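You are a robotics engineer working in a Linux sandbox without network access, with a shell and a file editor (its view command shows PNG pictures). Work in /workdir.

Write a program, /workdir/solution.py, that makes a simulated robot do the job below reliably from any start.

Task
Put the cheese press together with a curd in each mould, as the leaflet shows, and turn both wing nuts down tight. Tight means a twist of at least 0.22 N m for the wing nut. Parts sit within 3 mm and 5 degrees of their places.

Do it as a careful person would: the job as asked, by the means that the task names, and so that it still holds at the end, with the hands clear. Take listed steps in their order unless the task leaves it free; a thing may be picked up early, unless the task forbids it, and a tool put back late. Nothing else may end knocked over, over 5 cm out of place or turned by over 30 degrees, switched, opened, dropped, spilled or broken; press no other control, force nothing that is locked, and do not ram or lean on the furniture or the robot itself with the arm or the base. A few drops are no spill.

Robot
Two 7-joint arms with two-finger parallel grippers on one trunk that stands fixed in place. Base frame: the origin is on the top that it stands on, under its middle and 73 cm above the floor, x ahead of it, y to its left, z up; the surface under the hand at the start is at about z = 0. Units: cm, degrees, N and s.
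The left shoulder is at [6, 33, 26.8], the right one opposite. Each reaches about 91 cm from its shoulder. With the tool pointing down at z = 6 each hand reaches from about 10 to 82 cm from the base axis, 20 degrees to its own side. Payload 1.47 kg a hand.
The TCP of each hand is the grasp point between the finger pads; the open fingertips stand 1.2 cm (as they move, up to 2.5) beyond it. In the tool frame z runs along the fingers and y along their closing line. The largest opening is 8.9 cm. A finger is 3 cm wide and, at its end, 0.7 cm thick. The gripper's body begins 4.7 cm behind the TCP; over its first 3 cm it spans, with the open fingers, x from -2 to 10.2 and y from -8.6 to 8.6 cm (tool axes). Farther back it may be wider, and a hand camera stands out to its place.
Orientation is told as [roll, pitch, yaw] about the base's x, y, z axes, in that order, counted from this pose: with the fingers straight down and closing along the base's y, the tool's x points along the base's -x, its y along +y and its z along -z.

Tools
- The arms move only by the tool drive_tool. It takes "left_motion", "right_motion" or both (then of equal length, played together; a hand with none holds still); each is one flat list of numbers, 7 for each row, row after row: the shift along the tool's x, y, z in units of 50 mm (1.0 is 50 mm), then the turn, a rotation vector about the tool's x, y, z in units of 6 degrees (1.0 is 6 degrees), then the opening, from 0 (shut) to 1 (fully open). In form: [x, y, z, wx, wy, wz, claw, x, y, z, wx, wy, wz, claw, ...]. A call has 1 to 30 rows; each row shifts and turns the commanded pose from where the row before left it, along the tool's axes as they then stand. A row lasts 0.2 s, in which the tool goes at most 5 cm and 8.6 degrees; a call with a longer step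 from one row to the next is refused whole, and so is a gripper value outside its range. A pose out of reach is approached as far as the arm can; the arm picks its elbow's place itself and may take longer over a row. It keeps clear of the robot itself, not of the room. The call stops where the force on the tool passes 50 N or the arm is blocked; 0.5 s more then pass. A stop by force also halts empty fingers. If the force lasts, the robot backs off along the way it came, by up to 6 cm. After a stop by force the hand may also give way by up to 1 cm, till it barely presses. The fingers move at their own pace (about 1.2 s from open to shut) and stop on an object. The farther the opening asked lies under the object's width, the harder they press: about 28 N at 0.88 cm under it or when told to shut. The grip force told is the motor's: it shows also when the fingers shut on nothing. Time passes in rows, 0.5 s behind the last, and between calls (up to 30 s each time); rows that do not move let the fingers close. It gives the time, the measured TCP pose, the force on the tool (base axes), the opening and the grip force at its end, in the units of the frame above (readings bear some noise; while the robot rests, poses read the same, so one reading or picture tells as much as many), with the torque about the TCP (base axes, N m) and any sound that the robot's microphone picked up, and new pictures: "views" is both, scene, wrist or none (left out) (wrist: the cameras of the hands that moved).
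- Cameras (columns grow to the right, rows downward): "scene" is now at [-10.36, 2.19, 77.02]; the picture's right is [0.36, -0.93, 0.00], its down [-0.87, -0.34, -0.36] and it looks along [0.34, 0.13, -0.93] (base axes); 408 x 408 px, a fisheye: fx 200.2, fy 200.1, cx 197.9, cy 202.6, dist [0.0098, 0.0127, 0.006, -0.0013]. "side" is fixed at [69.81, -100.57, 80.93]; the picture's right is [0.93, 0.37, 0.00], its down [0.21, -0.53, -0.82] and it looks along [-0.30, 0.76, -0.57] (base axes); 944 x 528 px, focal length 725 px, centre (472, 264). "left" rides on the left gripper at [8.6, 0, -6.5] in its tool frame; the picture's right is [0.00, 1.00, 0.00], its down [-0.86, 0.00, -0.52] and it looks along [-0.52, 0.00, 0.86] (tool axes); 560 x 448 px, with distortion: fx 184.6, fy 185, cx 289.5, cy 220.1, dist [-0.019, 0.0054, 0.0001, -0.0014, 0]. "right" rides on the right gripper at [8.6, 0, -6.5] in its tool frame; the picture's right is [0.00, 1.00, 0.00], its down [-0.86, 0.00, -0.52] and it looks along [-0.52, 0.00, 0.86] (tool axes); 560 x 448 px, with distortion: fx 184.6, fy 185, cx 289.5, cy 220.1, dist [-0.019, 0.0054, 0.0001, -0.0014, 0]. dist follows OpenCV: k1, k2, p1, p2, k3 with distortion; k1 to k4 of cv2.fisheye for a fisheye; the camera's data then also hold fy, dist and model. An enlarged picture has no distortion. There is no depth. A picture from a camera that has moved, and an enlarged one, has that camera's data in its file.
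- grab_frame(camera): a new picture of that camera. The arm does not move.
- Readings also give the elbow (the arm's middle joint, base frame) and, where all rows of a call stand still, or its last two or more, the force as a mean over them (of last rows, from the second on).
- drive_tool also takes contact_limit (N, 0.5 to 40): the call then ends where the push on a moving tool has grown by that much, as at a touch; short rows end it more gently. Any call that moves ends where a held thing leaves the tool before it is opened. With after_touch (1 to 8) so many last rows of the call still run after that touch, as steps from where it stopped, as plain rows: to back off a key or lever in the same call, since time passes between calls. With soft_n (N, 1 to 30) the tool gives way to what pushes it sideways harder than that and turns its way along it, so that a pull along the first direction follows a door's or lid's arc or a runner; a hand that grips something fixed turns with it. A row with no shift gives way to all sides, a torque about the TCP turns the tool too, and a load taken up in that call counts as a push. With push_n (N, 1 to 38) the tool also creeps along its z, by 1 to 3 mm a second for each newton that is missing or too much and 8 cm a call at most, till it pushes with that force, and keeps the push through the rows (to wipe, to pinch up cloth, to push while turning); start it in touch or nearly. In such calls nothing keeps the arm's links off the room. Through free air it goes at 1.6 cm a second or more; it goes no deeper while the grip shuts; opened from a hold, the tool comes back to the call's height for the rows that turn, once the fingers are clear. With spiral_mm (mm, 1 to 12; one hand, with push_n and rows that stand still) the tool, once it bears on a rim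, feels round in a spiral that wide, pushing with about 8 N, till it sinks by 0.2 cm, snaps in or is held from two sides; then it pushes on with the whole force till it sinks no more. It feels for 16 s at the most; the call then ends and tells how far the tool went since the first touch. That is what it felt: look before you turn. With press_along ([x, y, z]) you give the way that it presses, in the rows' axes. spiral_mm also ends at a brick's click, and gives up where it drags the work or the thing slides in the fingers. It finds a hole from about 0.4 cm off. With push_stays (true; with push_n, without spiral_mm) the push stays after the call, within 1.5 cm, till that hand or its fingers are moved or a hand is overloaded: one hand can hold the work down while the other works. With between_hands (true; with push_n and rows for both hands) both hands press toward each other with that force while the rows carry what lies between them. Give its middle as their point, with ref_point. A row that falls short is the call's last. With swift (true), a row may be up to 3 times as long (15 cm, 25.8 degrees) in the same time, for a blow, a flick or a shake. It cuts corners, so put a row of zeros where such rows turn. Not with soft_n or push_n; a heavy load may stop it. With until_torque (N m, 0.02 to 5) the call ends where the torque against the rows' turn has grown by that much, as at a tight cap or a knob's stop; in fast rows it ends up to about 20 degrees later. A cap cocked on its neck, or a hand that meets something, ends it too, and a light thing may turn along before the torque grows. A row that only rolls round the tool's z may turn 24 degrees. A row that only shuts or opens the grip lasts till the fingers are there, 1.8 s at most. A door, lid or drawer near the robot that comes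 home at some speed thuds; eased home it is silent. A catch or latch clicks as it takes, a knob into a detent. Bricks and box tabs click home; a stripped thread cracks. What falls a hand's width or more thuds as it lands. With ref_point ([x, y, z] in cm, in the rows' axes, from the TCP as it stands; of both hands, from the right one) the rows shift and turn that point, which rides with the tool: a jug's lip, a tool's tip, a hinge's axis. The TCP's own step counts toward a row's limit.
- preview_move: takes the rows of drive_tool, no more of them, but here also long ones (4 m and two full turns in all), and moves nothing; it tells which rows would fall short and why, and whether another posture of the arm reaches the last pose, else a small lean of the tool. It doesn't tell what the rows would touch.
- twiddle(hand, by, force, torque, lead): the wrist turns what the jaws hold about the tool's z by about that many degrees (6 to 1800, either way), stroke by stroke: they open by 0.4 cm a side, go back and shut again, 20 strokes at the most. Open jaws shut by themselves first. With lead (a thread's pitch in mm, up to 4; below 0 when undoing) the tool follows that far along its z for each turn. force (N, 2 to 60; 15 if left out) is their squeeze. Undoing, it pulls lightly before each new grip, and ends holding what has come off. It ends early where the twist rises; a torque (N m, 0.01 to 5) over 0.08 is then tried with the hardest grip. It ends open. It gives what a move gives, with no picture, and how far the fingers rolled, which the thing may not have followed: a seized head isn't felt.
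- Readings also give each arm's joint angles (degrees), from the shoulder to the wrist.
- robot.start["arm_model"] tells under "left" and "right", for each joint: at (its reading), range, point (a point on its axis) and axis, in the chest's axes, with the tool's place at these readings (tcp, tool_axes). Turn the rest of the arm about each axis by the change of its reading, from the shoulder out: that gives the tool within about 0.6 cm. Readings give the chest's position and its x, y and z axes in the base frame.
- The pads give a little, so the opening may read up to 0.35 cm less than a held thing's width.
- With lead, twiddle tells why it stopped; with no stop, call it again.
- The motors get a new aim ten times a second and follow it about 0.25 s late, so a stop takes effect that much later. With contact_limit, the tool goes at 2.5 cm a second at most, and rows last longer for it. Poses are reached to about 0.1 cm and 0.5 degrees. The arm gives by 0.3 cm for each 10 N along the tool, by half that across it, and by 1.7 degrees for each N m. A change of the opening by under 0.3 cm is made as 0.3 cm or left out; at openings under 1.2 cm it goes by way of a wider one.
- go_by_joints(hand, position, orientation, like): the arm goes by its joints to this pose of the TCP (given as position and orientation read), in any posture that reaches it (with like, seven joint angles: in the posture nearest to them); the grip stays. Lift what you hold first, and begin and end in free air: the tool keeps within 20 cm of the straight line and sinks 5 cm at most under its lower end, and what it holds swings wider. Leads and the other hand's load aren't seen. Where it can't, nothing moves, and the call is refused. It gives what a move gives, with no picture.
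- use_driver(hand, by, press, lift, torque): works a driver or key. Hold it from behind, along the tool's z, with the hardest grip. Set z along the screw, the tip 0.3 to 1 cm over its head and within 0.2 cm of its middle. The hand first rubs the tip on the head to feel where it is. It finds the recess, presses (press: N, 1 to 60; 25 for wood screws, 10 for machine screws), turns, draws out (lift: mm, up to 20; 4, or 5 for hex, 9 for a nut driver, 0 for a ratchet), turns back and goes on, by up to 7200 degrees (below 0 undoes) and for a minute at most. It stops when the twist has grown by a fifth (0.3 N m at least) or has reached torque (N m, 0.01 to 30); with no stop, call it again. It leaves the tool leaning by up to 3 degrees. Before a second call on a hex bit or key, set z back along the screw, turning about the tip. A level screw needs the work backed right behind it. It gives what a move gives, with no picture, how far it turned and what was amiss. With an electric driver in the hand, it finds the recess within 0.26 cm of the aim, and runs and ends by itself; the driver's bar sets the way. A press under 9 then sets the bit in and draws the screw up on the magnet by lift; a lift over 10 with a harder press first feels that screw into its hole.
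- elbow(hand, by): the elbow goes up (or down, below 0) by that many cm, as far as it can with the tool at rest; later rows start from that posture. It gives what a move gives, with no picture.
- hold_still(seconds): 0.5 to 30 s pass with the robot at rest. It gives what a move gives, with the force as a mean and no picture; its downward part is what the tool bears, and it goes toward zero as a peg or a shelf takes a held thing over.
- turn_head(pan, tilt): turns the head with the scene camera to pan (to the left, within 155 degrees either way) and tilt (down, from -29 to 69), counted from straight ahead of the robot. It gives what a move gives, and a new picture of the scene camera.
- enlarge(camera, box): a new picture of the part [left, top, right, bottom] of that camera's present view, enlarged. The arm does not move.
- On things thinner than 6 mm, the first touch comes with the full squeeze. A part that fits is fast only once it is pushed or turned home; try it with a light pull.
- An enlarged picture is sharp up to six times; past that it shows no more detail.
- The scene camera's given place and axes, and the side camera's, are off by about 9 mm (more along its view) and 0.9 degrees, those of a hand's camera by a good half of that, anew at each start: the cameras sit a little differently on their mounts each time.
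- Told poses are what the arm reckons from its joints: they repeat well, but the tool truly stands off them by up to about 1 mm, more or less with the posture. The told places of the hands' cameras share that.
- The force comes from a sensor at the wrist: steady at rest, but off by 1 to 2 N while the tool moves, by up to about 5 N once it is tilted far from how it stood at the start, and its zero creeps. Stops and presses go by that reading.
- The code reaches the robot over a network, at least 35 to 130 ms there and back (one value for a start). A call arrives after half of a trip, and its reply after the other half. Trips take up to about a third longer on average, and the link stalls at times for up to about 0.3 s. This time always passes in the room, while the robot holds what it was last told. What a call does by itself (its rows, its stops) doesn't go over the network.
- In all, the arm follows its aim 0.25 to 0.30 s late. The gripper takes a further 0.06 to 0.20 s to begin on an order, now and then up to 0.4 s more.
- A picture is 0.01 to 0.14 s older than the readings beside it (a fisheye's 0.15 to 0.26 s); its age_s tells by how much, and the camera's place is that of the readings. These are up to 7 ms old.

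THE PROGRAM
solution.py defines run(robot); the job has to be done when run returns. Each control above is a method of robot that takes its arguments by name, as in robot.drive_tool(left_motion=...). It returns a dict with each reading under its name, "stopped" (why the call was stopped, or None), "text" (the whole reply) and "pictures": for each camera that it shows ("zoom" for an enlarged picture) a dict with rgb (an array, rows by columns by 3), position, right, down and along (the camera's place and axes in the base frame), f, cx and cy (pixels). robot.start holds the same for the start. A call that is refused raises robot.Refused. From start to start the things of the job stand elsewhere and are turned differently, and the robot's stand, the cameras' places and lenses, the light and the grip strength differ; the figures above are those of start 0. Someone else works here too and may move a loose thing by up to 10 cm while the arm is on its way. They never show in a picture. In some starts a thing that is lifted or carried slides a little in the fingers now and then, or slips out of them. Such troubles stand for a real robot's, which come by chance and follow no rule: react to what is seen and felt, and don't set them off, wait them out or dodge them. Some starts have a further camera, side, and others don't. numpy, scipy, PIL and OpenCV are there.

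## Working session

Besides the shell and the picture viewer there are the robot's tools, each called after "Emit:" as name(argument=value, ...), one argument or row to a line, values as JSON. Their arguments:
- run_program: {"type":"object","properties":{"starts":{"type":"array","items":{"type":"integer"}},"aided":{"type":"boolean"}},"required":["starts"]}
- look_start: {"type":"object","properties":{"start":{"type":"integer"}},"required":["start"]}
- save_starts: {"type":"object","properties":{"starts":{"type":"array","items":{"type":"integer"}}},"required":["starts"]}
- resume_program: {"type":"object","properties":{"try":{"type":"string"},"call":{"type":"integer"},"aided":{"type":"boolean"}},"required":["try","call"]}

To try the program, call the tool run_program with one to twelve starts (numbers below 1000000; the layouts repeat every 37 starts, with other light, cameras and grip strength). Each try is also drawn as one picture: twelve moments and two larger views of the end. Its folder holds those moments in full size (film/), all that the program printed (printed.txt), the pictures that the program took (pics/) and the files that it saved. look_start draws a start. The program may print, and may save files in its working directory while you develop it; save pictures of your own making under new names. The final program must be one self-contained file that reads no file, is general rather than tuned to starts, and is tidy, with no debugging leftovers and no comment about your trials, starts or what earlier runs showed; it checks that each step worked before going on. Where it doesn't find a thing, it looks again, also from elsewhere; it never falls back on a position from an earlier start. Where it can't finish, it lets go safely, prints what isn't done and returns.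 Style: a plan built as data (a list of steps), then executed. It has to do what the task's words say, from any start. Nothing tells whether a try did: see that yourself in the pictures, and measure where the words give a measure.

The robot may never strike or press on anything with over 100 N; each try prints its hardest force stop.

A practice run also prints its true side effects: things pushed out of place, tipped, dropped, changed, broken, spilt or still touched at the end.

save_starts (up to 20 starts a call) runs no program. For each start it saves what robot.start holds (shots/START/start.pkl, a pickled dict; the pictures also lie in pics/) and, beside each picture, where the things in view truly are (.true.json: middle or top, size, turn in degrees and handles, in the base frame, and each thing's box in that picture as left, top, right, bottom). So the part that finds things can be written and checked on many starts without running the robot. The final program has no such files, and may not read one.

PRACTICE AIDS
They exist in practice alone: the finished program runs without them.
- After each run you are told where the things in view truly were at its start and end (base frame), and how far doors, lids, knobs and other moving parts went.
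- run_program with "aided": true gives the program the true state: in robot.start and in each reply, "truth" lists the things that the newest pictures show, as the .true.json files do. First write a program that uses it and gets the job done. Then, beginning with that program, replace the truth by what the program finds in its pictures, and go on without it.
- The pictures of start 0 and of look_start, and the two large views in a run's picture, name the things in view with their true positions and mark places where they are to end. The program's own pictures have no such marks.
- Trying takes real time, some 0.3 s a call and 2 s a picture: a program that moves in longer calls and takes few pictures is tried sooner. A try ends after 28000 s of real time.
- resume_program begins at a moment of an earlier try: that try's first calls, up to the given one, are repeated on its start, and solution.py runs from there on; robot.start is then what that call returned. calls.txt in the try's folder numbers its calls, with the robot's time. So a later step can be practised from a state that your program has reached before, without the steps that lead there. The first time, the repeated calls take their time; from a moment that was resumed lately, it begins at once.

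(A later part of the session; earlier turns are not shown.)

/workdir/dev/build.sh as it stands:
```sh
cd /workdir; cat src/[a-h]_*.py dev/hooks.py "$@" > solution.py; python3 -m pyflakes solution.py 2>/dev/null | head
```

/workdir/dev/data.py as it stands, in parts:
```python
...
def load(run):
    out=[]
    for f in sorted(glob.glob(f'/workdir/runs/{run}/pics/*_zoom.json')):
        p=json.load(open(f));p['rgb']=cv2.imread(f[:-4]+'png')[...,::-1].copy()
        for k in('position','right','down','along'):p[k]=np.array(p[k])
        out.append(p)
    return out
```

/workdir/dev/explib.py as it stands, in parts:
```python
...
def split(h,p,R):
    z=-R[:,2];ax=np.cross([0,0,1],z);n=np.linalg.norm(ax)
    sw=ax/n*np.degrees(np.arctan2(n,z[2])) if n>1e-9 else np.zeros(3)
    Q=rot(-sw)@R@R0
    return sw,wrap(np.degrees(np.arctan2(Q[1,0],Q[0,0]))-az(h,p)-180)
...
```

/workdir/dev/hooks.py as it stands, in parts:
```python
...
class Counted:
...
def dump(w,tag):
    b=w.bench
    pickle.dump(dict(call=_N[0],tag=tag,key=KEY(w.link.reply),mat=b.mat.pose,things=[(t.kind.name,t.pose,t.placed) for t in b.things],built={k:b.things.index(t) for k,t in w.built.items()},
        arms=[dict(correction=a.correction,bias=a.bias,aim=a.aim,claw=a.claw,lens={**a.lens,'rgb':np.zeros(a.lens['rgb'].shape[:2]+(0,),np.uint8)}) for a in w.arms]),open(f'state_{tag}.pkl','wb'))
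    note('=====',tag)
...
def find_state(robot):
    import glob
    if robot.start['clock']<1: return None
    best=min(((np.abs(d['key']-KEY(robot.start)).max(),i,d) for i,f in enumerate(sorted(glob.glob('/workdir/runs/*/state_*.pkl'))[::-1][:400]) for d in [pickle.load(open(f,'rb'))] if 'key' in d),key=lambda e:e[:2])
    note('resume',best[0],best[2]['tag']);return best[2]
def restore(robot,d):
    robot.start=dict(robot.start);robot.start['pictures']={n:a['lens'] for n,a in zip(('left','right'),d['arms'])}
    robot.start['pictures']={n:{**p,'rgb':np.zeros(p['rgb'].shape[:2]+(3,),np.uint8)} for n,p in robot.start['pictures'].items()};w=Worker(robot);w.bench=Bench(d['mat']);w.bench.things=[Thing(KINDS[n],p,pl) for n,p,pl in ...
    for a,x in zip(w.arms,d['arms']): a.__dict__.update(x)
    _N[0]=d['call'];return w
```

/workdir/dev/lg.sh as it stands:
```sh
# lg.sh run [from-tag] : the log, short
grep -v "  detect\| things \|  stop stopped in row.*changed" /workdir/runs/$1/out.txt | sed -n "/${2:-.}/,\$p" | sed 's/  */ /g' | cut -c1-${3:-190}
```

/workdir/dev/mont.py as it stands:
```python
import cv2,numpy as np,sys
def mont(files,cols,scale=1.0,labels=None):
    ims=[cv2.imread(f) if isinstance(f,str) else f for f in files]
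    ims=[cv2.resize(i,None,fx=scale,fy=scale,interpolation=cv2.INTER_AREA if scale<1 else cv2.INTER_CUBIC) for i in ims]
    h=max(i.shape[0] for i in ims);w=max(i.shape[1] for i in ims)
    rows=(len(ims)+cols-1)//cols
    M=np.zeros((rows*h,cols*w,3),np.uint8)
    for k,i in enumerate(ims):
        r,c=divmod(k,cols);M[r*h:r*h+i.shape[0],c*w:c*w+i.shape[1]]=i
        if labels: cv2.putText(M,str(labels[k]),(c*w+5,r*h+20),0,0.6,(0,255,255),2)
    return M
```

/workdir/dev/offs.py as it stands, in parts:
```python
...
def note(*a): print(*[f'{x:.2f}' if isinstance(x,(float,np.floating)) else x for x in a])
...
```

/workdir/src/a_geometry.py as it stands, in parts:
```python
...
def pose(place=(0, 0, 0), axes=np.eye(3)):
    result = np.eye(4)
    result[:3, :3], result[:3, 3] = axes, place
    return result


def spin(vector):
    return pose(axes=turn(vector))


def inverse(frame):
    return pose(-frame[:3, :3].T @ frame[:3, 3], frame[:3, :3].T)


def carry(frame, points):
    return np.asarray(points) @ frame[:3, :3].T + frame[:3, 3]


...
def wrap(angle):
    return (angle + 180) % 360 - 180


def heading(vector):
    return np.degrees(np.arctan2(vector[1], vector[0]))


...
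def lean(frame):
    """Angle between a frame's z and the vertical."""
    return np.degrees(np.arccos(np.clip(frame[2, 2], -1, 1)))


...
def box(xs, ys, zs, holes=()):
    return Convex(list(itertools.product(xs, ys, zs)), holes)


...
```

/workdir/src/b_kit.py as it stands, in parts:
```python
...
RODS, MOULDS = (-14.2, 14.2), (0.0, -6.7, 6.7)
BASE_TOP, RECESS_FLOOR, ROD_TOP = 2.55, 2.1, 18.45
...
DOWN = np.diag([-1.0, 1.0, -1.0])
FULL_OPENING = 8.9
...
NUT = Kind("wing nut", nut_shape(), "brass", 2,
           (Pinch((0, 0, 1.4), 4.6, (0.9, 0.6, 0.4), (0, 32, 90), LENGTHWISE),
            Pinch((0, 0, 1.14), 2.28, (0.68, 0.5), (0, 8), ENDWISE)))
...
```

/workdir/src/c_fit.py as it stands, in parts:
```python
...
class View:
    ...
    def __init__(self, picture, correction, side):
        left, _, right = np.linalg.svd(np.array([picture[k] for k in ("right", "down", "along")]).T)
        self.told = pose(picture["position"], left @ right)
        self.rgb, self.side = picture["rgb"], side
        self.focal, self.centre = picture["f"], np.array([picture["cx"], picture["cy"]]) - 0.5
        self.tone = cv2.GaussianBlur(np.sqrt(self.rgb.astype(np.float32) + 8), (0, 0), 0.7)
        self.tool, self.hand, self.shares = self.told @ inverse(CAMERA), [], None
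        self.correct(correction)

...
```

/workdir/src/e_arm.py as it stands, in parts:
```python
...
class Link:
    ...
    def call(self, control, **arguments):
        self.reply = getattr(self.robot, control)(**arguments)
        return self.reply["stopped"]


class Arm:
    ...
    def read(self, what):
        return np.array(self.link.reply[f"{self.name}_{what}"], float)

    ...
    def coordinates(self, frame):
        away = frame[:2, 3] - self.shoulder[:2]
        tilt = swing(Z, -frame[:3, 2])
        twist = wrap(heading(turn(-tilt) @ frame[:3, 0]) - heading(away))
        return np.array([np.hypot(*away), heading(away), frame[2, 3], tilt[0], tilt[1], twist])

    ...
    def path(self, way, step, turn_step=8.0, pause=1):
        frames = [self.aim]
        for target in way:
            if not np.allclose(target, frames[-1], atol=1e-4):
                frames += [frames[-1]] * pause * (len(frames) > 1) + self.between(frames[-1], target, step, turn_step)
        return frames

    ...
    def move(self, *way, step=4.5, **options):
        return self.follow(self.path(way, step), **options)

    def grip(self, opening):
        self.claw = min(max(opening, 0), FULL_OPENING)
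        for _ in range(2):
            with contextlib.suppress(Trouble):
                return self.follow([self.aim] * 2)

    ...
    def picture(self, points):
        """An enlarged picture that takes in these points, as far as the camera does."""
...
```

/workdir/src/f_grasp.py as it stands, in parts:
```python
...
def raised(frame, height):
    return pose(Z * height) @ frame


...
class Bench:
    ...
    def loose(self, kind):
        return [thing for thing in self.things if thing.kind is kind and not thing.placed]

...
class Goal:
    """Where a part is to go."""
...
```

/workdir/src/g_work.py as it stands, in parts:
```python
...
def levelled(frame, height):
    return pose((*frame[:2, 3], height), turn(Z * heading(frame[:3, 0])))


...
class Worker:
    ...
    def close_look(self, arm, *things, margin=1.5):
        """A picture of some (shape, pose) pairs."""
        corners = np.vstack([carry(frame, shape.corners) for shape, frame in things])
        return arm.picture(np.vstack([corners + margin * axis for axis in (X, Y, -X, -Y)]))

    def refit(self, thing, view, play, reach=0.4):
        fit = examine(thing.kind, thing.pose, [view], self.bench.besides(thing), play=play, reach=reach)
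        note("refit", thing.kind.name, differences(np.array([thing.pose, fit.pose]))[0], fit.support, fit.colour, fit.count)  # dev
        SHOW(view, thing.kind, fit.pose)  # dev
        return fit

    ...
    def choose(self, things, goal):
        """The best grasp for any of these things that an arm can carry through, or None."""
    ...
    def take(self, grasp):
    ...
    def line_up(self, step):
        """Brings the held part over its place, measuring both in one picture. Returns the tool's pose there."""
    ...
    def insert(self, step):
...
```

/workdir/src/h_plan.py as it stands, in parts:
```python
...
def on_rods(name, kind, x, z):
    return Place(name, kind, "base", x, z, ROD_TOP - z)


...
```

View /tmp/m.jpg

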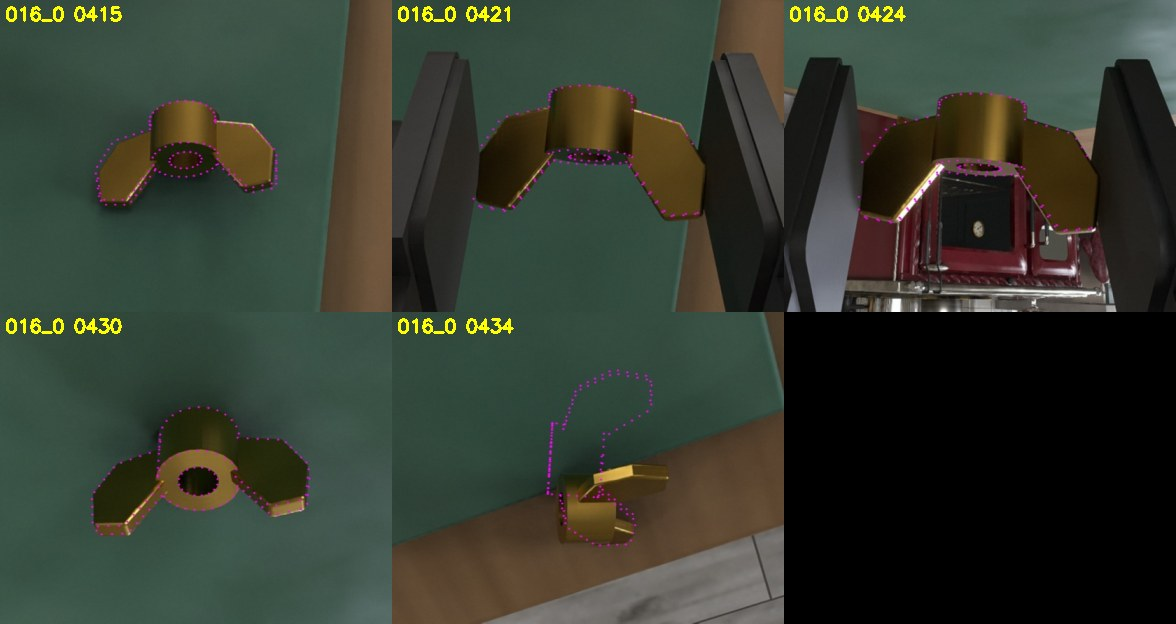

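```bash
cd /workdir; cat > dev/crop.py <<'E'
import sys,glob,json,cv2,numpy as np
# crop.py RUN x,y,z halfcm [from to] : crops round a place out of a run's zoom pictures
run=sys.argv[1];P=np.array(list(map(float,sys.argv[2].split(','))));h=float(sys.argv[3])
lo,hi=(map(int,sys.argv[4:6]) if len(sys.argv)>5 else (0,99999))
T=[]
for f in sorted(glob.glob(f'/workdir/runs/{run}/pics/*_zoom.json'),key=lambda f:int(f.split('/')[-1].split('_')[0])):
    n=int(f.split('/')[-1].split('_')[0])
    if not lo<=n<=hi: continue
    d=json.load(open(f));R=np.array([d['right'],d['down'],d['along']]);q=R@(P-np.array(d['position']))
    if q[2]<2: continue
    u=q[:2]/q[2]*d['f']+[d['cx'],d['cy']];im=cv2.imread(f[:-4]+'png')
    if not(0<u[0]<im.shape[1] and 0<u[1]<im.shape[0]): continue
    s=200/(2*h*d['f']/q[2]);c=cv2.warpAffine(im,np.array([[s,0,100-s*u[0]],[0,s,100-s*u[1]]]),(200,200),flags=cv2.INTER_CUBIC)
    cv2.putText(c,str(n),(2,14),0,.5,(0,255,255));T.append(c)
T=T[:24];T+=[np.zeros_like(T[0])]*(-len(T)%6)
cv2.imwrite('/tmp/m.jpg',np.vstack([np.hstack(T[i:i+6]) for i in range(0,len(T),6)]))
E
python3 dev/crop.py 014_start0 46.8,-39,1.8 4; grep -n "detect wing" runs/014_start0/out.txt | cut -c1-200
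```

```text
14:  84.1 #64   detect wing nut (0.75 m1.62 n763 [ 48 -26   2] 89) (0.75 m1.48 n763 [ 48 -26   2] 89) (0.75 m1.44 n763 [ 48 -26   2] 89) (0.39 m1.42 n797 [ 48 -26   1] 19)
```

View /tmp/m.jpg

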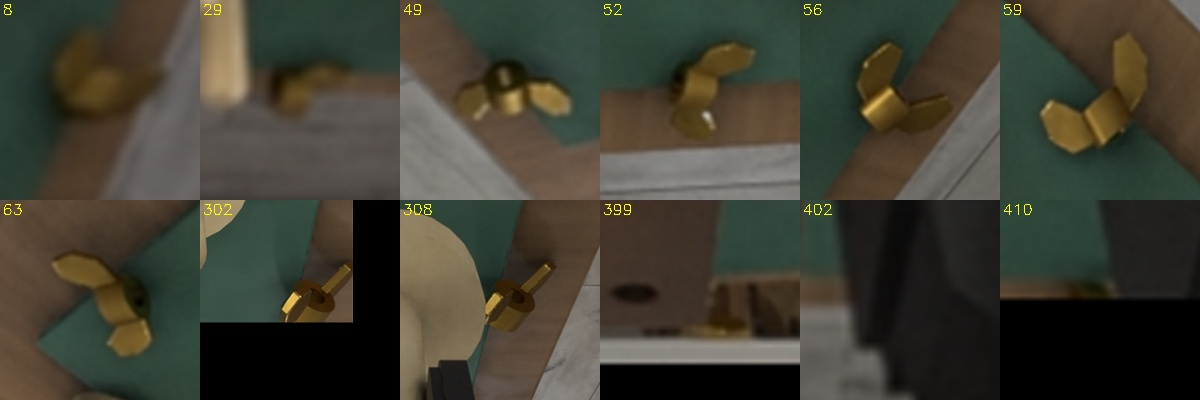

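```bash
cd /workdir; cat > dev/r3.py <<'E'
def snap(arm,frame,tag):
    v=arm.picture(carry(frame,box((-3,3),(-3,3),(-1.5,3)).corners));cv2.imwrite(f'sn_{tag}.jpg',v.rgb[...,::-1]);return v
def rd(arm,tag):
    t=arm.link.reply['text']
    note(tag,arm.pose[:3,3],round(arm.coordinates(arm.pose)[5],1),'F',arm.read('force'),'M',arm.link.reply[arm.name+'_moment'],arm.read('opening'),arm.read('finger_force'),[l for l in t.split('\n') if 'sound' in l or 'hear' in l])
def roll(arm,deg,step=20,**o):
    n=int(np.ceil(abs(deg)/step));rows=[0,0,0,0,0,deg/n/6,arm.claw/FULL_OPENING]*n
    s=arm.link.call('drive_tool',**{arm.name+'_motion':rows},**o)
    arm.aim=arm.pose if s or 'push_n' in o else arm.aim@spin(Z*deg)
    return s
def run(robot):
    global _W
    robot=Counted(robot);d=find_state(robot)
    _W=w=restore(robot,d)
    try:
        st=on_rods("nut 1",NUT,RODS[0],ROD_TOP-0.3)
        seat=w.seat(st)
        g=w.choose([t for t in w.bench.loose(NUT) if lean(t.pose)<20],Goal(seat,4,0,3))
        w.take(g);arm=g.arm
        end=w.line_up(st)
        note(arm.link.reply['text'])
        arm.move(raised(end,0.7),step=0.3);rd(arm,'above');w.link.call('hold_still',seconds=1);rd(arm,'rest')
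        t=arm.move(raised(end,-0.6),step=0.1,contact_limit=3);rd(arm,f'touch {t} {end[2,3]:.2f} hold {g.hold[:3,3]} {lean(arm.pose@g.hold):.1f}')
        snap(arm,seat,'a')
        s=roll(arm,-140-arm.coordinates(arm.pose)[5],push_n=3);rd(arm,f'back {s}')
        for k in range(6):
            s=roll(arm,45,push_n=3);rd(arm,f'fwd {s}')
        note(arm.link.reply['text'])
        snap(arm,seat,'b')
        w.link.call('hold_still',seconds=1);rd(arm,'rest')
        t=arm.move(raised(arm.aim,0.3),step=0.05,contact_limit=5);rd(arm,f'pull {t}')
        w.link.call('hold_still',seconds=1);rd(arm,'rest')
        snap(arm,seat,'c')
        dump(w,'t0')
    except Exception: note(traceback.format_exc()[-700:])
    note('real',time.time()-_T0)
E
bash dev/build.sh dev/r3.py
```

```text
(no output)
```

Emit:
resume_program(
  try="016_start0",
  call=430,
)

```text
start 0: the program ran to its end; ended at 686 s after 30 calls; force stops 0; side effects: wj nut0 is still touched; picture: runs/017_start0/film.png
truly, at the start (base frame, cm): blue whey pan middle [26.0, 34.5, 2.0], turned -90.0 degrees; mould holder middle [38.8, 34.5, 2.7], turned -90.0 degrees; cheese mould middle [15.6, -9.0, 3.3], turned 92.0 degrees; curd round middle [31.7, -17.9, 3.1], turned 167.0 degrees; wooden plunger middle [39.7, -20.2, 4.6], turned -93.0 degrees; cheese mould middle [24.3, -23.2, 4.3], turned -91.0 degrees; curd round middle [33.2, -26.5, 3.1], turned -90.0 degrees; wooden plunger middle [41.5, -26.5, 4.6], turned -90.0 degrees; cheese mould middle [20.6, -35.1, 4.3], turned -96.0 degrees; curd round middle [33.2, -35.0, 3.1], turned -90.0 degrees; wooden plunger middle [53.9, -33.9, 4.1], turned 77.0 degrees; pale guide bar middle [23.5, 4.0, 1.7], turned -90.0 degrees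; dark press bar middle [48.6, -3.7, 1.9], turned 82.0 degrees; red spacer middle [50.4, 33.4, 5.0], turned -134.0 degrees; thick washer middle [48.0, 43.0, 2.1], turned -90.0 degrees; red spacer middle [48.0, 25.5, 5.0], turned -90.0 degrees
truly, at the end (base frame, cm): blue whey pan middle [35.3, 3.8, 4.1], turned -90.0 degrees; mould holder middle [35.3, 3.8, 5.2], turned -90.0 degrees; cheese mould middle [35.3, 3.8, 6.7], turned 98.0 degrees; wooden plunger middle [35.4, 3.8, 11.7], turned -91.0 degrees; cheese mould middle [35.3, -2.9, 6.7], turned -84.0 degrees; wooden plunger middle [35.4, -2.9, 11.7], turned -92.0 degrees; cheese mould middle [35.3, 10.4, 6.7], turned -83.0 degrees; wooden plunger middle [35.4, 10.4, 11.7], turned 75.0 degrees; pale guide bar middle [35.5, 3.9, 12.3], turned -90.0 degrees; dark press bar middle [35.5, 4.0, 16.2], turned 91.0 degrees; red spacer middle [35.5, -10.3, 7.6], turned -143.0 degrees; thick washer middle [35.4, 18.1, 17.3], turned -88.0 degrees; red spacer middle [35.4, 18.2, 7.6], turned -81.0 degrees; thick washer middle [35.6, -10.2, 17.3], turned -97.0 degrees; wing nut middle [35.4, 18.2, 19.4], turned -61.0 degrees; wing nut middle [46.9, -39.6, 1.7], turned 59.0 degrees
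```

```bash
cd /workdir; bash dev/lg.sh 017_start0 . 300
```

```text
 0.0 #0 resume 0.10 n0
 645.9 #431 grasp right wing nut 0.57 [ 29.5 17.87 3.82 -0. 0. -62.74] [ 59.19 59.99 21.97 0. -0. -60.02] [0. 0. 2.82] 6.40 0.00
 652.7 #434 refit wing nut [ 0.11 0.06 0.02 -0. -0. 14.16] 0.92 0.97 102
 659.3 #437 gripped False 4.56 23.4 [-1.1 0.2 -0.6] [-0.03 -0.14 -0.02]
 661.7 #440 hold 0 0 0 [ 0.09 0.03 0.01 0.06 -0.73 -0.16] 0.96 0.97 96 4.56 23.8
 666.1 #443 hold 0 0 0 [ 0.02 0. -0.01 -0.04 -0.25 -0.08] 0.90 0.99 96 4.56 23.8
 666.1 #443 refit base [ 0.05 -0.01 0. 0. 0. 0.01] 0.90 0.50 7
 667.6 #444 clock: 667.6
left_position: [24.43, 59.09, 37.98]
left_orientation: [0.2, 0.1, -90.0]
left_force: [-0.2, 0.0, -0.3]
left_moment: [0.0, -0.01, 0.0]
left_opening: 8.88
left_finger_force: 0.1
left_joint angles: [-50.6, -29.8, -3.0, 119.7, -1.4, 89.9, 36.8]
left_elbow: [-0.6, 25.38, 54.8]
right_position: [35.33, 18.19, 23.6]
right_orientation: [0.0, 1.3, 180.0]
right_force: [-0.7, 0.0, -1.2]
right_moment: [0.02, -0.11, -0.02]
right_opening: 4.56
right_finger_force: 23.6
right_joint angles: [-77.0, -35.1, 121.4, 84.5, 29.4, 76.3, 42.6]
right_elbow: [6.11, -13.4, 49.2]
right joints allow a turn about the tool's z of: [150.0, -230.0]
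chest position: [0.01, 0.01, 26.81]
chest axes: [[1.0, 0.0, 0.0], [0.0, 1.0, 0.0], [0.0, 0.0, 1.0]]
head pan, tilt: [21.2, 68.8]
 668.7 #445 above [35.36 18.22 22.78] -60.20 F [-0.8 0.3 -0.9] M [-0.04, -0.11, -0.03] 4.56 23.5 []
 670.3 #446 rest [35.37 18.22 22.82] -60.20 F [-0.8 0.3 -0.8] M [-0.04, -0.12, -0.02] 4.56 24.0 []
 672.8 #447 touch True 21.97 hold [0.08 0.03 2.82] 0.3 [35.42 18.23 22.1 ] -60.10 F [ 0.4 0.4 -0.6] M [0.01, -0.13, -0.01] 4.56 24.4 []
 674.3 #449 back None [35.41 18.21 21.65] 19.90 F [ 2.2 2. -0.7] M [0.08, -0.17, -0.01] 4.56 24.1 []
 675.6 #450 fwd None [35.45 18.21 21.31] -25.70 F [2.1 1.9 0.2] M [0.04, -0.07, -0.01] 4.56 24.0 []
 676.8 #451 fwd None [35.42 18.24 21.2 ] -70.70 F [2.6 2.7 0.5] M [-0.16, -0.09, 0.02] 4.6 24.1 []
 678.0 #452 fwd None [35.41 18.25 21.17] -115.30 F [2.7 1.9 0.9] M [0.06, -0.09, 0.02] 4.6 23.8 []
 679.2 #453 fwd None [35.42 18.24 21.15] -160.30 F [-0.1 -0.4 2. ] M [-0.07, -0.08, 0.02] 4.6 23.9 []
 680.4 #454 fwd None [35.41 18.24 21.12] 154.50 F [-0.1 -0.2 1.2] M [-0.07, -0.13, 0.01] 4.6 24.0 []
 681.1 #455 fwd None [35.36 18.22 21.07] 147.90 F [-0.2 0.9 2.3] M [0.1, 0.01, 0.0] 4.6 24.0 []
 681.1 #455 clock: 681.1
left_position: [24.43, 59.09, 37.98]
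left_orientation: [0.2, 0.1, -90.0]
left_force: [-0.2, 0.0, -0.2]
left_moment: [0.0, -0.02, 0.01]
left_opening: 8.88
left_finger_force: 0.0
left_joint angles: [-50.6, -29.8, -3.0, 119.7, -1.4, 89.9, 36.9]
left_elbow: [-0.6, 25.38, 54.8]
right_position: [35.33, 18.19, 21.07]
right_orientation: [-0.4, -0.9, 28.1]
right_force: [-0.2, 0.9, 2.3]
right_moment: [0.1, 0.01, 0.0]
right_opening: 4.6
right_finger_force: 24.0
right_joint angles: [-68.6, -71.0, 81.2, 83.6, 71.5, 99.5, 176.5]
right_elbow: [0.79, -5.5, 37.1]
right hand out of reach, approached as far as the arm can: row 1 (row 1: joint 7 at its end (1 is at the shoulder); short by 0.0 cm and 8.0 degrees)
right joints allow a turn about the tool's z of: [0.0, -360.0]
chest position: [0.01, 0.01, 26.81]
chest axes: [[1.0, 0.0, 0.0], [0.0, 1.0, 0.0], [0.0, 0.0, 1.0]]
head pan, tilt: [21.2, 68.8]
 682.7 #457 rest [35.35 18.21 21.07] 147.80 F [-0.5 0.4 2.4] M [-0.01, -0.04, -0.04] 4.6 24.1 []
 684.7 #458 pull False [35.35 18.22 21.07] 147.90 F [ 0.3 0.3 -4.9] M [0.01, -0.1, -0.05] 4.6 23.3 []
 686.2 #459 rest [35.35 18.22 21.07] 147.90 F [-0.3 0. -6.3] M [0.0, -0.07, -0.05] 4.6 23.6 []
 686.2 #460 ===== t0
 686.2 #460 real 110.18
```

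```bash
cd /workdir; python3 - <<'E'
s=open('dev/r3.py').read()
head=s[:s.index("        st=on_rods")]
open('dev/nuthead.py','w').write(head)
open('dev/r4.py','w').write(head+'''        arm=w.arms[1];seat=w.seat(on_rods("nut 1",NUT,RODS[0],17.0))
        arm.aim=arm.pose
        arm.grip(5.6);rd(arm,'open')
        s=roll(arm,-180);rd(arm,f'back {s}')
        snap(arm,seat,'a')
        for k in range(4):
            s=w.link.call('twiddle',hand='right',by=360,force=15,torque=0.3,lead=2);rd(arm,f'twiddle {s}')
            note([l for l in arm.link.reply['text'].split('\\n') if not l.startswith(('left','chest','head','right_'))])
            arm.aim=arm.pose
            snap(arm,seat,f'b{k}')
        dump(w,'t1')
    except Exception: note(traceback.format_exc()[-700:])
    note('real',time.time()-_T0)
''')
E
bash dev/build.sh dev/r4.py
```

```text
(no output)
```

Emit:
resume_program(
  try="017_start0",
  call=460,
)

```text
start 0: the program ran to its end; ended at 786 s after 11 calls; force stops 0; side effects: none; picture: runs/018_start0/film.png
truly, at the start (base frame, cm): blue whey pan middle [26.0, 34.5, 2.0], turned -90.0 degrees; mould holder middle [38.8, 34.5, 2.7], turned -90.0 degrees; cheese mould middle [15.6, -9.0, 3.3], turned 92.0 degrees; curd round middle [31.7, -17.9, 3.1], turned 167.0 degrees; wooden plunger middle [39.7, -20.2, 4.6], turned -93.0 degrees; cheese mould middle [24.3, -23.2, 4.3], turned -91.0 degrees; curd round middle [33.2, -26.5, 3.1], turned -90.0 degrees; wooden plunger middle [41.5, -26.5, 4.6], turned -90.0 degrees; cheese mould middle [20.6, -35.1, 4.3], turned -96.0 degrees; curd round middle [33.2, -35.0, 3.1], turned -90.0 degrees; wooden plunger middle [53.9, -33.9, 4.1], turned 77.0 degrees; pale guide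 bar middle [23.5, 4.0, 1.7], turned -90.0 degrees; dark press bar middle [48.6, -3.7, 1.9], turned 82.0 degrees; red spacer middle [50.4, 33.4, 5.0], turned -134.0 degrees; thick washer middle [48.0, 43.0, 2.1], turned -90.0 degrees; red spacer middle [48.0, 25.5, 5.0], turned -90.0 degrees
truly, at the end (base frame, cm): blue whey pan middle [35.3, 3.8, 4.1], turned -90.0 degrees; mould holder middle [35.2, 3.8, 5.2], turned -90.0 degrees; cheese mould middle [35.3, 3.8, 6.7], turned 98.0 degrees; wooden plunger middle [35.4, 3.8, 11.7], turned -91.0 degrees; cheese mould middle [35.3, -2.9, 6.7], turned -84.0 degrees; wooden plunger middle [35.4, -2.9, 11.7], turned -92.0 degrees; cheese mould middle [35.3, 10.4, 6.7], turned -83.0 degrees; wooden plunger middle [35.4, 10.4, 11.7], turned 75.0 degrees; pale guide bar middle [35.5, 3.9, 12.3], turned -90.0 degrees; dark press bar middle [35.5, 4.0, 16.2], turned 91.0 degrees; red spacer middle [35.5, -10.3, 7.6], turned -143.0 degrees; thick washer middle [35.4, 18.1, 17.3], turned -88.0 degrees; red spacer middle [35.4, 18.2, 7.6], turned -81.0 degrees; thick washer middle [35.6, -10.2, 17.3], turned -97.0 degrees; wing nut middle [35.4, 18.2, 19.4], turned 125.0 degrees; wing nut middle [46.9, -39.6, 1.7], turned 59.0 degrees
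```

```bash
cd /workdir; bash dev/lg.sh 018_start0 . 500; python3 - <<'E'
import sys,glob,cv2;sys.path.insert(0,'/workdir/dev')
from mont import mont
F=sorted(glob.glob('runs/017_start0/sn_*'))+sorted(glob.glob('runs/018_start0/sn_*'))
cv2.imwrite('/tmp/m.jpg',mont(F,4,0.55,[f[5:8]+f[-7:-4] for f in F]))
E
```

```text
 0.0 #0 resume 0.01 t0
 687.9 #461 open [35.34 18.23 21.08] 147.90 F [-0.5 0.2 -0.3] M [-0.02, -0.07, -0.01] 5.64 0.0 []
 690.3 #462 back None [35.39 18.21 21.2 ] -32.10 F [-0.8 0.1 -0.5] M [-0.01, -0.12, 0.0] 5.64 0.0 []
 690.3 #464 stop the grip shut on nothing
 709.4 #464 twiddle the grip shut on nothing [35.32 18.23 21.01] 87.70 F [-0.4 0.2 -0.2] M [-0.01, -0.08, -0.03] 1.68 27.5 []
 709.4 #464 ['clock: 709.4', 'fingers rolled: 0.0', 'strokes: 1', 'stopped: the grip shut on nothing']
 728.8 #466 twiddle None [35.36 18.25 20.89] -92.30 F [-0.5 -0.3 -0.2] M [0.06, -0.07, -0.01] 2.6 0.1 []
 728.8 #466 ['clock: 728.8', 'fingers rolled: 360.0', 'strokes: 3']
 757.2 #468 twiddle None [35.33 18.25 20.73] -92.80 F [-0.9 -0.2 -0.4] M [0.04, -0.15, -0.01] 2.6 0.1 []
 757.2 #468 ['clock: 757.2', 'fingers rolled: 360.0', 'strokes: 4']
 785.9 #470 twiddle None [35.32 18.35 20.56] -92.90 F [-1. -0.3 -0.2] M [0.06, -0.15, -0.01] 2.6 0.1 []
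 785.9 #470 ['clock: 785.9', 'fingers rolled: 360.0', 'strokes: 4']
 785.9 #471 ===== t1
 785.9 #471 real 357.15
```

View /tmp/m.jpg

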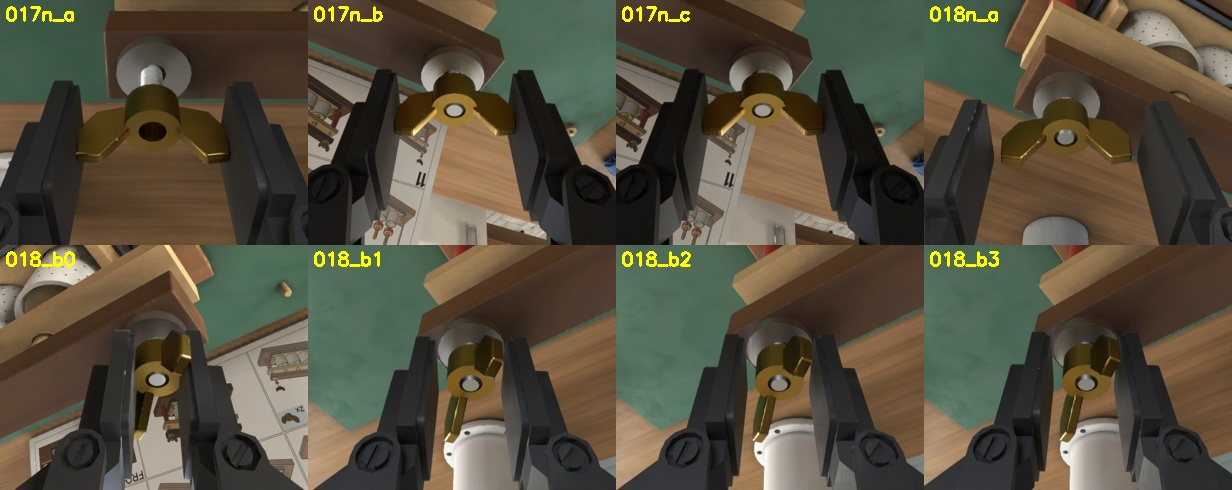

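```bash
cd /workdir; python3 - <<'E'
head=open('dev/nuthead.py').read()
open('dev/r4.py','w').write(head+'''        arm=w.arms[1];seat=w.seat(on_rods("nut 1",NUT,RODS[0],17.0))
        arm.aim=arm.pose;hold=pose((0,0,2.82),DOWN)@spin(Z*90)
        nut=[t for t in w.bench.loose(NUT) if lean(t.pose)<20][0];nut.pose=levelled(arm.pose@hold,arm.pose[2,3]-2.82)
        for k in range(10):
            arm.grip(5.8)
            f=w.refit(nut,w.close_look(arm,(NUT.shape,nut.pose)),(0.2,0.2,0.2,0.01,0.01,10));nut.pose=f.pose
            tool=nut.pose@inverse(hold)
            tool=min((tool@spin(Z*a) for a in (0,180)),key=lambda t:abs(wrap(arm.coordinates(t)[5]-90)))
            s=roll(arm,-((arm.coordinates(tool)[5]-arm.coordinates(arm.aim)[5]+10)%360-10),step=23)
            arm.move(tool,step=0.5)
            note('nut',nut.pose[:3,3],heading(nut.pose[:3,0]));rd(arm,'ready')
            arm.grip(3.6);rd(arm,'shut')
            s=roll(arm,180,step=15,until_torque=0.1);rd(arm,f'turned {s}')
            w.link.call('hold_still',seconds=0.7);rd(arm,'rest')
            nut.pose=levelled(arm.pose@hold,nut.pose[2,3]-0.1)
            if s: snap(arm,seat,f'b{k}');note([l for l in arm.link.reply['text'].split('\\n') if not l.startswith(('left','chest','head','right_'))])
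        dump(w,'t1')
    except Exception: note(traceback.format_exc()[-700:])
    note('real',time.time()-_T0)
''')
E
bash dev/build.sh dev/r4.py
```

```text
(no output)
```

Emit:
resume_program(
  try="017_start0",
  call=460,
)

```text
start 0: the program ran to its end; ended at 758 s after 79 calls; force stops 0; side effects: wj nut0 is still touched; picture: runs/019_start0/film.png
truly, at the start (base frame, cm): blue whey pan middle [26.0, 34.5, 2.0], turned -90.0 degrees; mould holder middle [38.8, 34.5, 2.7], turned -90.0 degrees; cheese mould middle [15.6, -9.0, 3.3], turned 92.0 degrees; curd round middle [31.7, -17.9, 3.1], turned 167.0 degrees; wooden plunger middle [39.7, -20.2, 4.6], turned -93.0 degrees; cheese mould middle [24.3, -23.2, 4.3], turned -91.0 degrees; curd round middle [33.2, -26.5, 3.1], turned -90.0 degrees; wooden plunger middle [41.5, -26.5, 4.6], turned -90.0 degrees; cheese mould middle [20.6, -35.1, 4.3], turned -96.0 degrees; curd round middle [33.2, -35.0, 3.1], turned -90.0 degrees; wooden plunger middle [53.9, -33.9, 4.1], turned 77.0 degrees; pale guide bar middle [23.5, 4.0, 1.7], turned -90.0 degrees; dark press bar middle [48.6, -3.7, 1.9], turned 82.0 degrees; red spacer middle [50.4, 33.4, 5.0], turned -134.0 degrees; thick washer middle [48.0, 43.0, 2.1], turned -90.0 degrees; red spacer middle [48.0, 25.5, 5.0], turned -90.0 degrees
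truly, at the end (base frame, cm): blue whey pan middle [35.3, 3.8, 4.1], turned -90.0 degrees; mould holder middle [35.2, 3.8, 5.2], turned -90.0 degrees; cheese mould middle [35.3, 3.8, 6.7], turned 98.0 degrees; wooden plunger middle [35.4, 3.8, 11.7], turned -91.0 degrees; cheese mould middle [35.3, -2.9, 6.7], turned -84.0 degrees; wooden plunger middle [35.4, -2.9, 11.7], turned -91.0 degrees; cheese mould middle [35.3, 10.4, 6.7], turned -83.0 degrees; wooden plunger middle [35.4, 10.4, 11.7], turned 75.0 degrees; pale guide bar middle [35.4, 3.9, 12.3], turned -90.0 degrees; dark press bar middle [35.5, 4.0, 16.2], turned 91.0 degrees; red spacer middle [35.5, -10.3, 7.6], turned -143.0 degrees; thick washer middle [35.4, 18.1, 17.3], turned -88.0 degrees; red spacer middle [35.4, 18.2, 7.6], turned -81.0 degrees; thick washer middle [35.6, -10.2, 17.3], turned -97.0 degrees; wing nut middle [35.3, 18.2, 19.4], turned -63.0 degrees; wing nut middle [46.9, -39.6, 1.7], turned 59.0 degrees
```

```bash
cd /workdir; bash dev/lg.sh 019_start0 . 300
```

```text
 0.0 #0 resume 0.02 t0
 687.9 #462 refit wing nut [ 0.03 0.06 -0.02 -0. -0. 1.18] 0.96 0.98 103
 689.8 #464 nut [35.33 18.23 18.24] 119.28
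 689.8 #464 ready [35.34 18.25 21.26] 148.90 F [-0.9 0.1 -0.9] M [0.01, -0.12, -0.02] 5.84 0.0 []
 691.2 #465 shut [35.36 18.23 21.27] 148.90 F [-0.6 0. -0.3] M [0.02, -0.12, -0.02] 4.56 25.5 []
 692.0 #466 turned None [35.35 18.22 21.28] 147.10 F [-0.3 -0.5 1.7] M [0.04, -0.04, 0.02] 4.56 25.2 []
 693.3 #467 rest [35.35 18.22 21.28] 147.10 F [-0.5 -0.4 1.9] M [0.05, -0.05, 0.01] 4.56 25.0 []
 695.2 #470 refit wing nut [ 0.02 0.03 0.1 -0. -0. 0.22] 0.96 0.98 105
 697.0 #472 nut [35.32 18.23 18.25] 117.52
 697.0 #472 ready [35.34 18.23 21.02] 147.10 F [-0.6 0.1 -0.3] M [-0.02, -0.09, -0.02] 5.84 0.1 []
 698.4 #473 shut [35.35 18.22 21.04] 147.10 F [-0.4 -0.4 0.2] M [-0.03, -0.1, -0.01] 4.56 24.9 []
 699.1 #474 turned None [35.34 18.22 21.04] 147.10 F [ 2.1 1.7 -0.3] M [-0.01, -0.11, -0.02] 4.56 25.4 []
 700.4 #475 rest [35.34 18.22 21.04] 147.10 F [ 2.1 1.7 -0.3] M [-0.02, -0.12, -0.02] 4.56 25.0 []
 702.3 #478 refit wing nut [ 0.02 0.05 0.08 -0. -0. 0.15] 0.95 0.98 103
 704.3 #480 nut [35.3 18.23 18.22] 117.45
 704.3 #480 ready [35.34 18.21 21.04] 147.10 F [-0.7 0.4 -0.8] M [-0.04, -0.11, -0.01] 5.84 0.1 []
 705.7 #481 shut [35.33 18.23 21.14] 147.10 F [-0.9 0.3 -0.1] M [-0.03, -0.13, -0.02] 4.56 22.2 []
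 706.5 #482 turned None [35.32 18.22 21.14] 147.10 F [1.3 2.1 0.9] M [-0.02, -0.15, -0.01] 4.56 22.5 []
 707.7 #483 rest [35.32 18.22 21.14] 147.10 F [1.3 2. 0.7] M [-0.01, -0.15, -0.01] 4.56 22.2 []
 709.7 #486 refit wing nut [ 0.02 0.01 0.11 -0. 0. 0.3 ] 0.95 0.98 103
 711.4 #488 nut [35.33 18.22 18.23] 117.60
 711.4 #488 ready [35.31 18.24 21.01] 147.40 F [-0.8 -0.1 -0.2] M [0.01, -0.12, -0.02] 5.76 0.1 []
 712.6 #489 shut [35.32 18.21 21.03] 147.40 F [-0.5 -1.4 0.4] M [-0.01, -0.14, -0.03] 4.56 24.7 []
 713.4 #490 turned None [35.32 18.21 21.03] 147.40 F [-0.1 -1.6 0.4] M [-0.02, -0.14, -0.03] 4.56 24.8 []
 714.6 #491 rest [35.32 18.21 21.03] 147.40 F [ 0. -1.8 0.4] M [-0.02, -0.15, -0.03] 4.56 25.0 []
 716.6 #494 refit wing nut [ 0. -0.01 0.11 0. -0. -0.13] 0.95 0.98 105
 718.5 #496 nut [35.31 18.22 18.24] 117.47
 718.5 #496 ready [35.25 18.18 21. ] 146.80 F [-1. 0. -0.2] M [0.01, -0.15, -0.02] 5.84 0.0 []
 719.9 #497 shut [35.27 18.17 21.01] 146.90 F [-0.9 0.2 0. ] M [-0.01, -0.12, -0.01] 4.56 21.9 []
 720.6 #498 turned None [35.27 18.17 21.01] 146.90 F [-0.8 0.2 0. ] M [-0.01, -0.12, -0.01] 4.56 22.0 []
 721.9 #499 rest [35.27 18.17 21.01] 146.90 F [-0.9 0.2 0.1] M [-0.01, -0.12, -0.02] 4.56 22.5 []
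 723.8 #502 refit wing nut [ 0.05 -0.05 0.1 -0. -0. 0.39] 0.95 0.98 105
 725.6 #504 nut [35.3 18.24 18.24] 117.49
 725.6 #504 ready [35.38 18.19 21.11] 147.40 F [-0.8 0. -0.4] M [0.01, -0.12, -0.01] 5.84 0.0 []
 727.0 #505 shut [35.37 18.21 21.12] 147.40 F [-1. 0.3 0.1] M [0.06, -0.12, -0.01] 4.56 24.7 []
 727.8 #506 turned None [35.36 18.22 21.12] 147.30 F [ 1.8 -0.7 1.2] M [0.2, -0.07, 0.0] 4.56 24.6 []
 729.0 #507 rest [35.36 18.22 21.12] 147.20 F [ 1.7 -0.8 1.2] M [0.22, -0.06, -0.03] 4.56 25.2 []
 731.0 #510 refit wing nut [ 0.02 0.03 0.11 -0. -0. -0.09] 0.95 0.98 105
 732.7 #512 nut [35.31 18.22 18.26] 117.31
 732.7 #512 ready [35.27 18.19 21.12] 147.20 F [-0.9 0. -0.6] M [0.01, -0.14, -0.01] 5.84 0.1 []
 734.0 #513 shut [35.27 18.19 21.14] 147.20 F [-1.1 -0.1 -0.1] M [0.01, -0.16, -0.01] 4.56 24.9 []
 734.8 #514 turned None [35.27 18.19 21.14] 147.20 F [-1. -0.1 0. ] M [0.02, -0.16, -0.01] 4.56 25.2 []
 736.1 #515 rest [35.27 18.19 21.14] 147.20 F [-1. -0.2 0. ] M [0.01, -0.17, 0.0] 4.56 25.1 []
 738.0 #518 refit wing nut [ 0.02 -0.07 0.09 -0. -0. -0.13] 0.95 0.98 105
 739.8 #520 nut [35.32 18.23 18.24] 117.27
 739.8 #520 ready [35.32 18.24 21.02] 147.30 F [-1.2 -0.3 -0.1] M [0.06, -0.15, -0.03] 5.84 0.1 []
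 741.2 #521 shut [35.33 18.22 21.05] 147.30 F [-0.6 -1. -0.1] M [0.02, -0.11, -0.03] 4.56 24.9 []
 742.0 #522 turned None [35.33 18.22 21.05] 147.30 F [-0.6 -1.2 0. ] M [0.02, -0.12, -0.02] 4.56 25.3 []
 743.2 #523 rest [35.33 18.22 21.05] 147.30 F [-0.5 -1.3 0. ] M [0.03, -0.11, -0.02] 4.56 24.9 []
 745.1 #526 refit wing nut [ 0.02 0.04 0.08 -0. -0. -0.26] 0.95 0.98 105
 747.1 #528 nut [35.3 18.22 18.23] 117.24
 747.1 #528 ready [35.18 18.29 20.91] 147.10 F [-0.6 -0.2 -0.5] M [0.04, -0.09, -0.02] 5.84 0.2 []
 748.4 #529 shut [35.24 18.17 20.97] 147.00 F [-0.5 -2.8 0.4] M [-0.01, -0.15, -0.02] 4.56 22.2 []
 749.2 #530 turned None [35.24 18.17 20.97] 147.00 F [-0.5 -2.9 0.3] M [-0.01, -0.15, -0.02] 4.56 22.1 []
 750.5 #531 rest [35.24 18.17 20.97] 147.00 F [-0.5 -2.8 0.4] M [-0.02, -0.15, -0.02] 4.56 22.2 []
 752.4 #534 refit wing nut [ 0.04 -0.06 0.13 -0. -0. 0.08] 0.96 0.98 103
 754.2 #536 nut [35.29 18.23 18.26] 117.38
 754.2 #536 ready [35.19 18.21 21.1 ] 147.00 F [-1.1 0.2 -0.4] M [-0.01, -0.17, -0.01] 5.84 0.0 []
 756.3 #537 shut [35.31 18.22 21.13] 147.10 F [ 1.8 -0.9 -0.2] M [0.0, -0.22, 0.0] 4.56 24.4 []
 757.1 #538 turned None [35.31 18.22 21.13] 147.10 F [ 1.8 -0.8 -0.2] M [-0.02, -0.21, 0.0] 4.56 25.0 []
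 758.4 #539 rest [35.31 18.22 21.13] 147.10 F [ 1.7 -0.9 -0.2] M [0.0, -0.22, 0.0] 4.56 25.1 []
 758.4 #539 ===== t1
 758.4 #539 real 134.82
```

```bash
cd /workdir; sed -i 's/^        for k in range(10):/        arm.grip(5.8);roll(arm,-180,step=23)\n        for k in range(10):/' dev/r4.py; bash dev/build.sh dev/r4.py
```

```text
(no output)
```

Emit:
resume_program(
  try="017_start0",
  call=460,
)

```text
start 0: the program ran to its end; ended at 803 s after 72 calls; force stops 0; side effects: wj nut0 is still touched; picture: runs/020_start0/film.png
truly, at the start (base frame, cm): blue whey pan middle [26.0, 34.5, 2.0], turned -90.0 degrees; mould holder middle [38.8, 34.5, 2.7], turned -90.0 degrees; cheese mould middle [15.6, -9.0, 3.3], turned 92.0 degrees; curd round middle [31.7, -17.9, 3.1], turned 167.0 degrees; wooden plunger middle [39.7, -20.2, 4.6], turned -93.0 degrees; cheese mould middle [24.3, -23.2, 4.3], turned -91.0 degrees; curd round middle [33.2, -26.5, 3.1], turned -90.0 degrees; wooden plunger middle [41.5, -26.5, 4.6], turned -90.0 degrees; cheese mould middle [20.6, -35.1, 4.3], turned -96.0 degrees; curd round middle [33.2, -35.0, 3.1], turned -90.0 degrees; wooden plunger middle [53.9, -33.9, 4.1], turned 77.0 degrees; pale guide bar middle [23.5, 4.0, 1.7], turned -90.0 degrees; dark press bar middle [48.6, -3.7, 1.9], turned 82.0 degrees; red spacer middle [50.4, 33.4, 5.0], turned -134.0 degrees; thick washer middle [48.0, 43.0, 2.1], turned -90.0 degrees; red spacer middle [48.0, 25.5, 5.0], turned -90.0 degrees
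truly, at the end (base frame, cm): blue whey pan middle [35.4, 3.9, 4.1], turned -90.0 degrees; mould holder middle [35.3, 3.9, 5.2], turned -90.0 degrees; cheese mould middle [35.4, 3.8, 6.7], turned 97.0 degrees; wooden plunger middle [35.5, 3.8, 11.7], turned -91.0 degrees; cheese mould middle [35.3, -2.9, 6.7], turned -84.0 degrees; wooden plunger middle [35.4, -2.8, 11.7], turned -92.0 degrees; cheese mould middle [35.5, 10.5, 6.7], turned -84.0 degrees; wooden plunger middle [35.5, 10.5, 11.7], turned 75.0 degrees; pale guide bar middle [35.5, 3.9, 12.3], turned -90.0 degrees; dark press bar middle [35.6, 4.0, 16.2], turned 90.0 degrees; red spacer middle [35.5, -10.2, 7.6], turned -143.0 degrees; thick washer middle [35.5, 18.2, 17.3], turned -88.0 degrees; red spacer middle [35.6, 18.3, 7.6], turned -81.0 degrees; thick washer middle [35.6, -10.1, 17.3], turned -97.0 degrees; wing nut middle [35.5, 18.2, 18.8], turned -62.0 degrees; wing nut middle [46.9, -39.6, 1.7], turned 59.0 degrees
```

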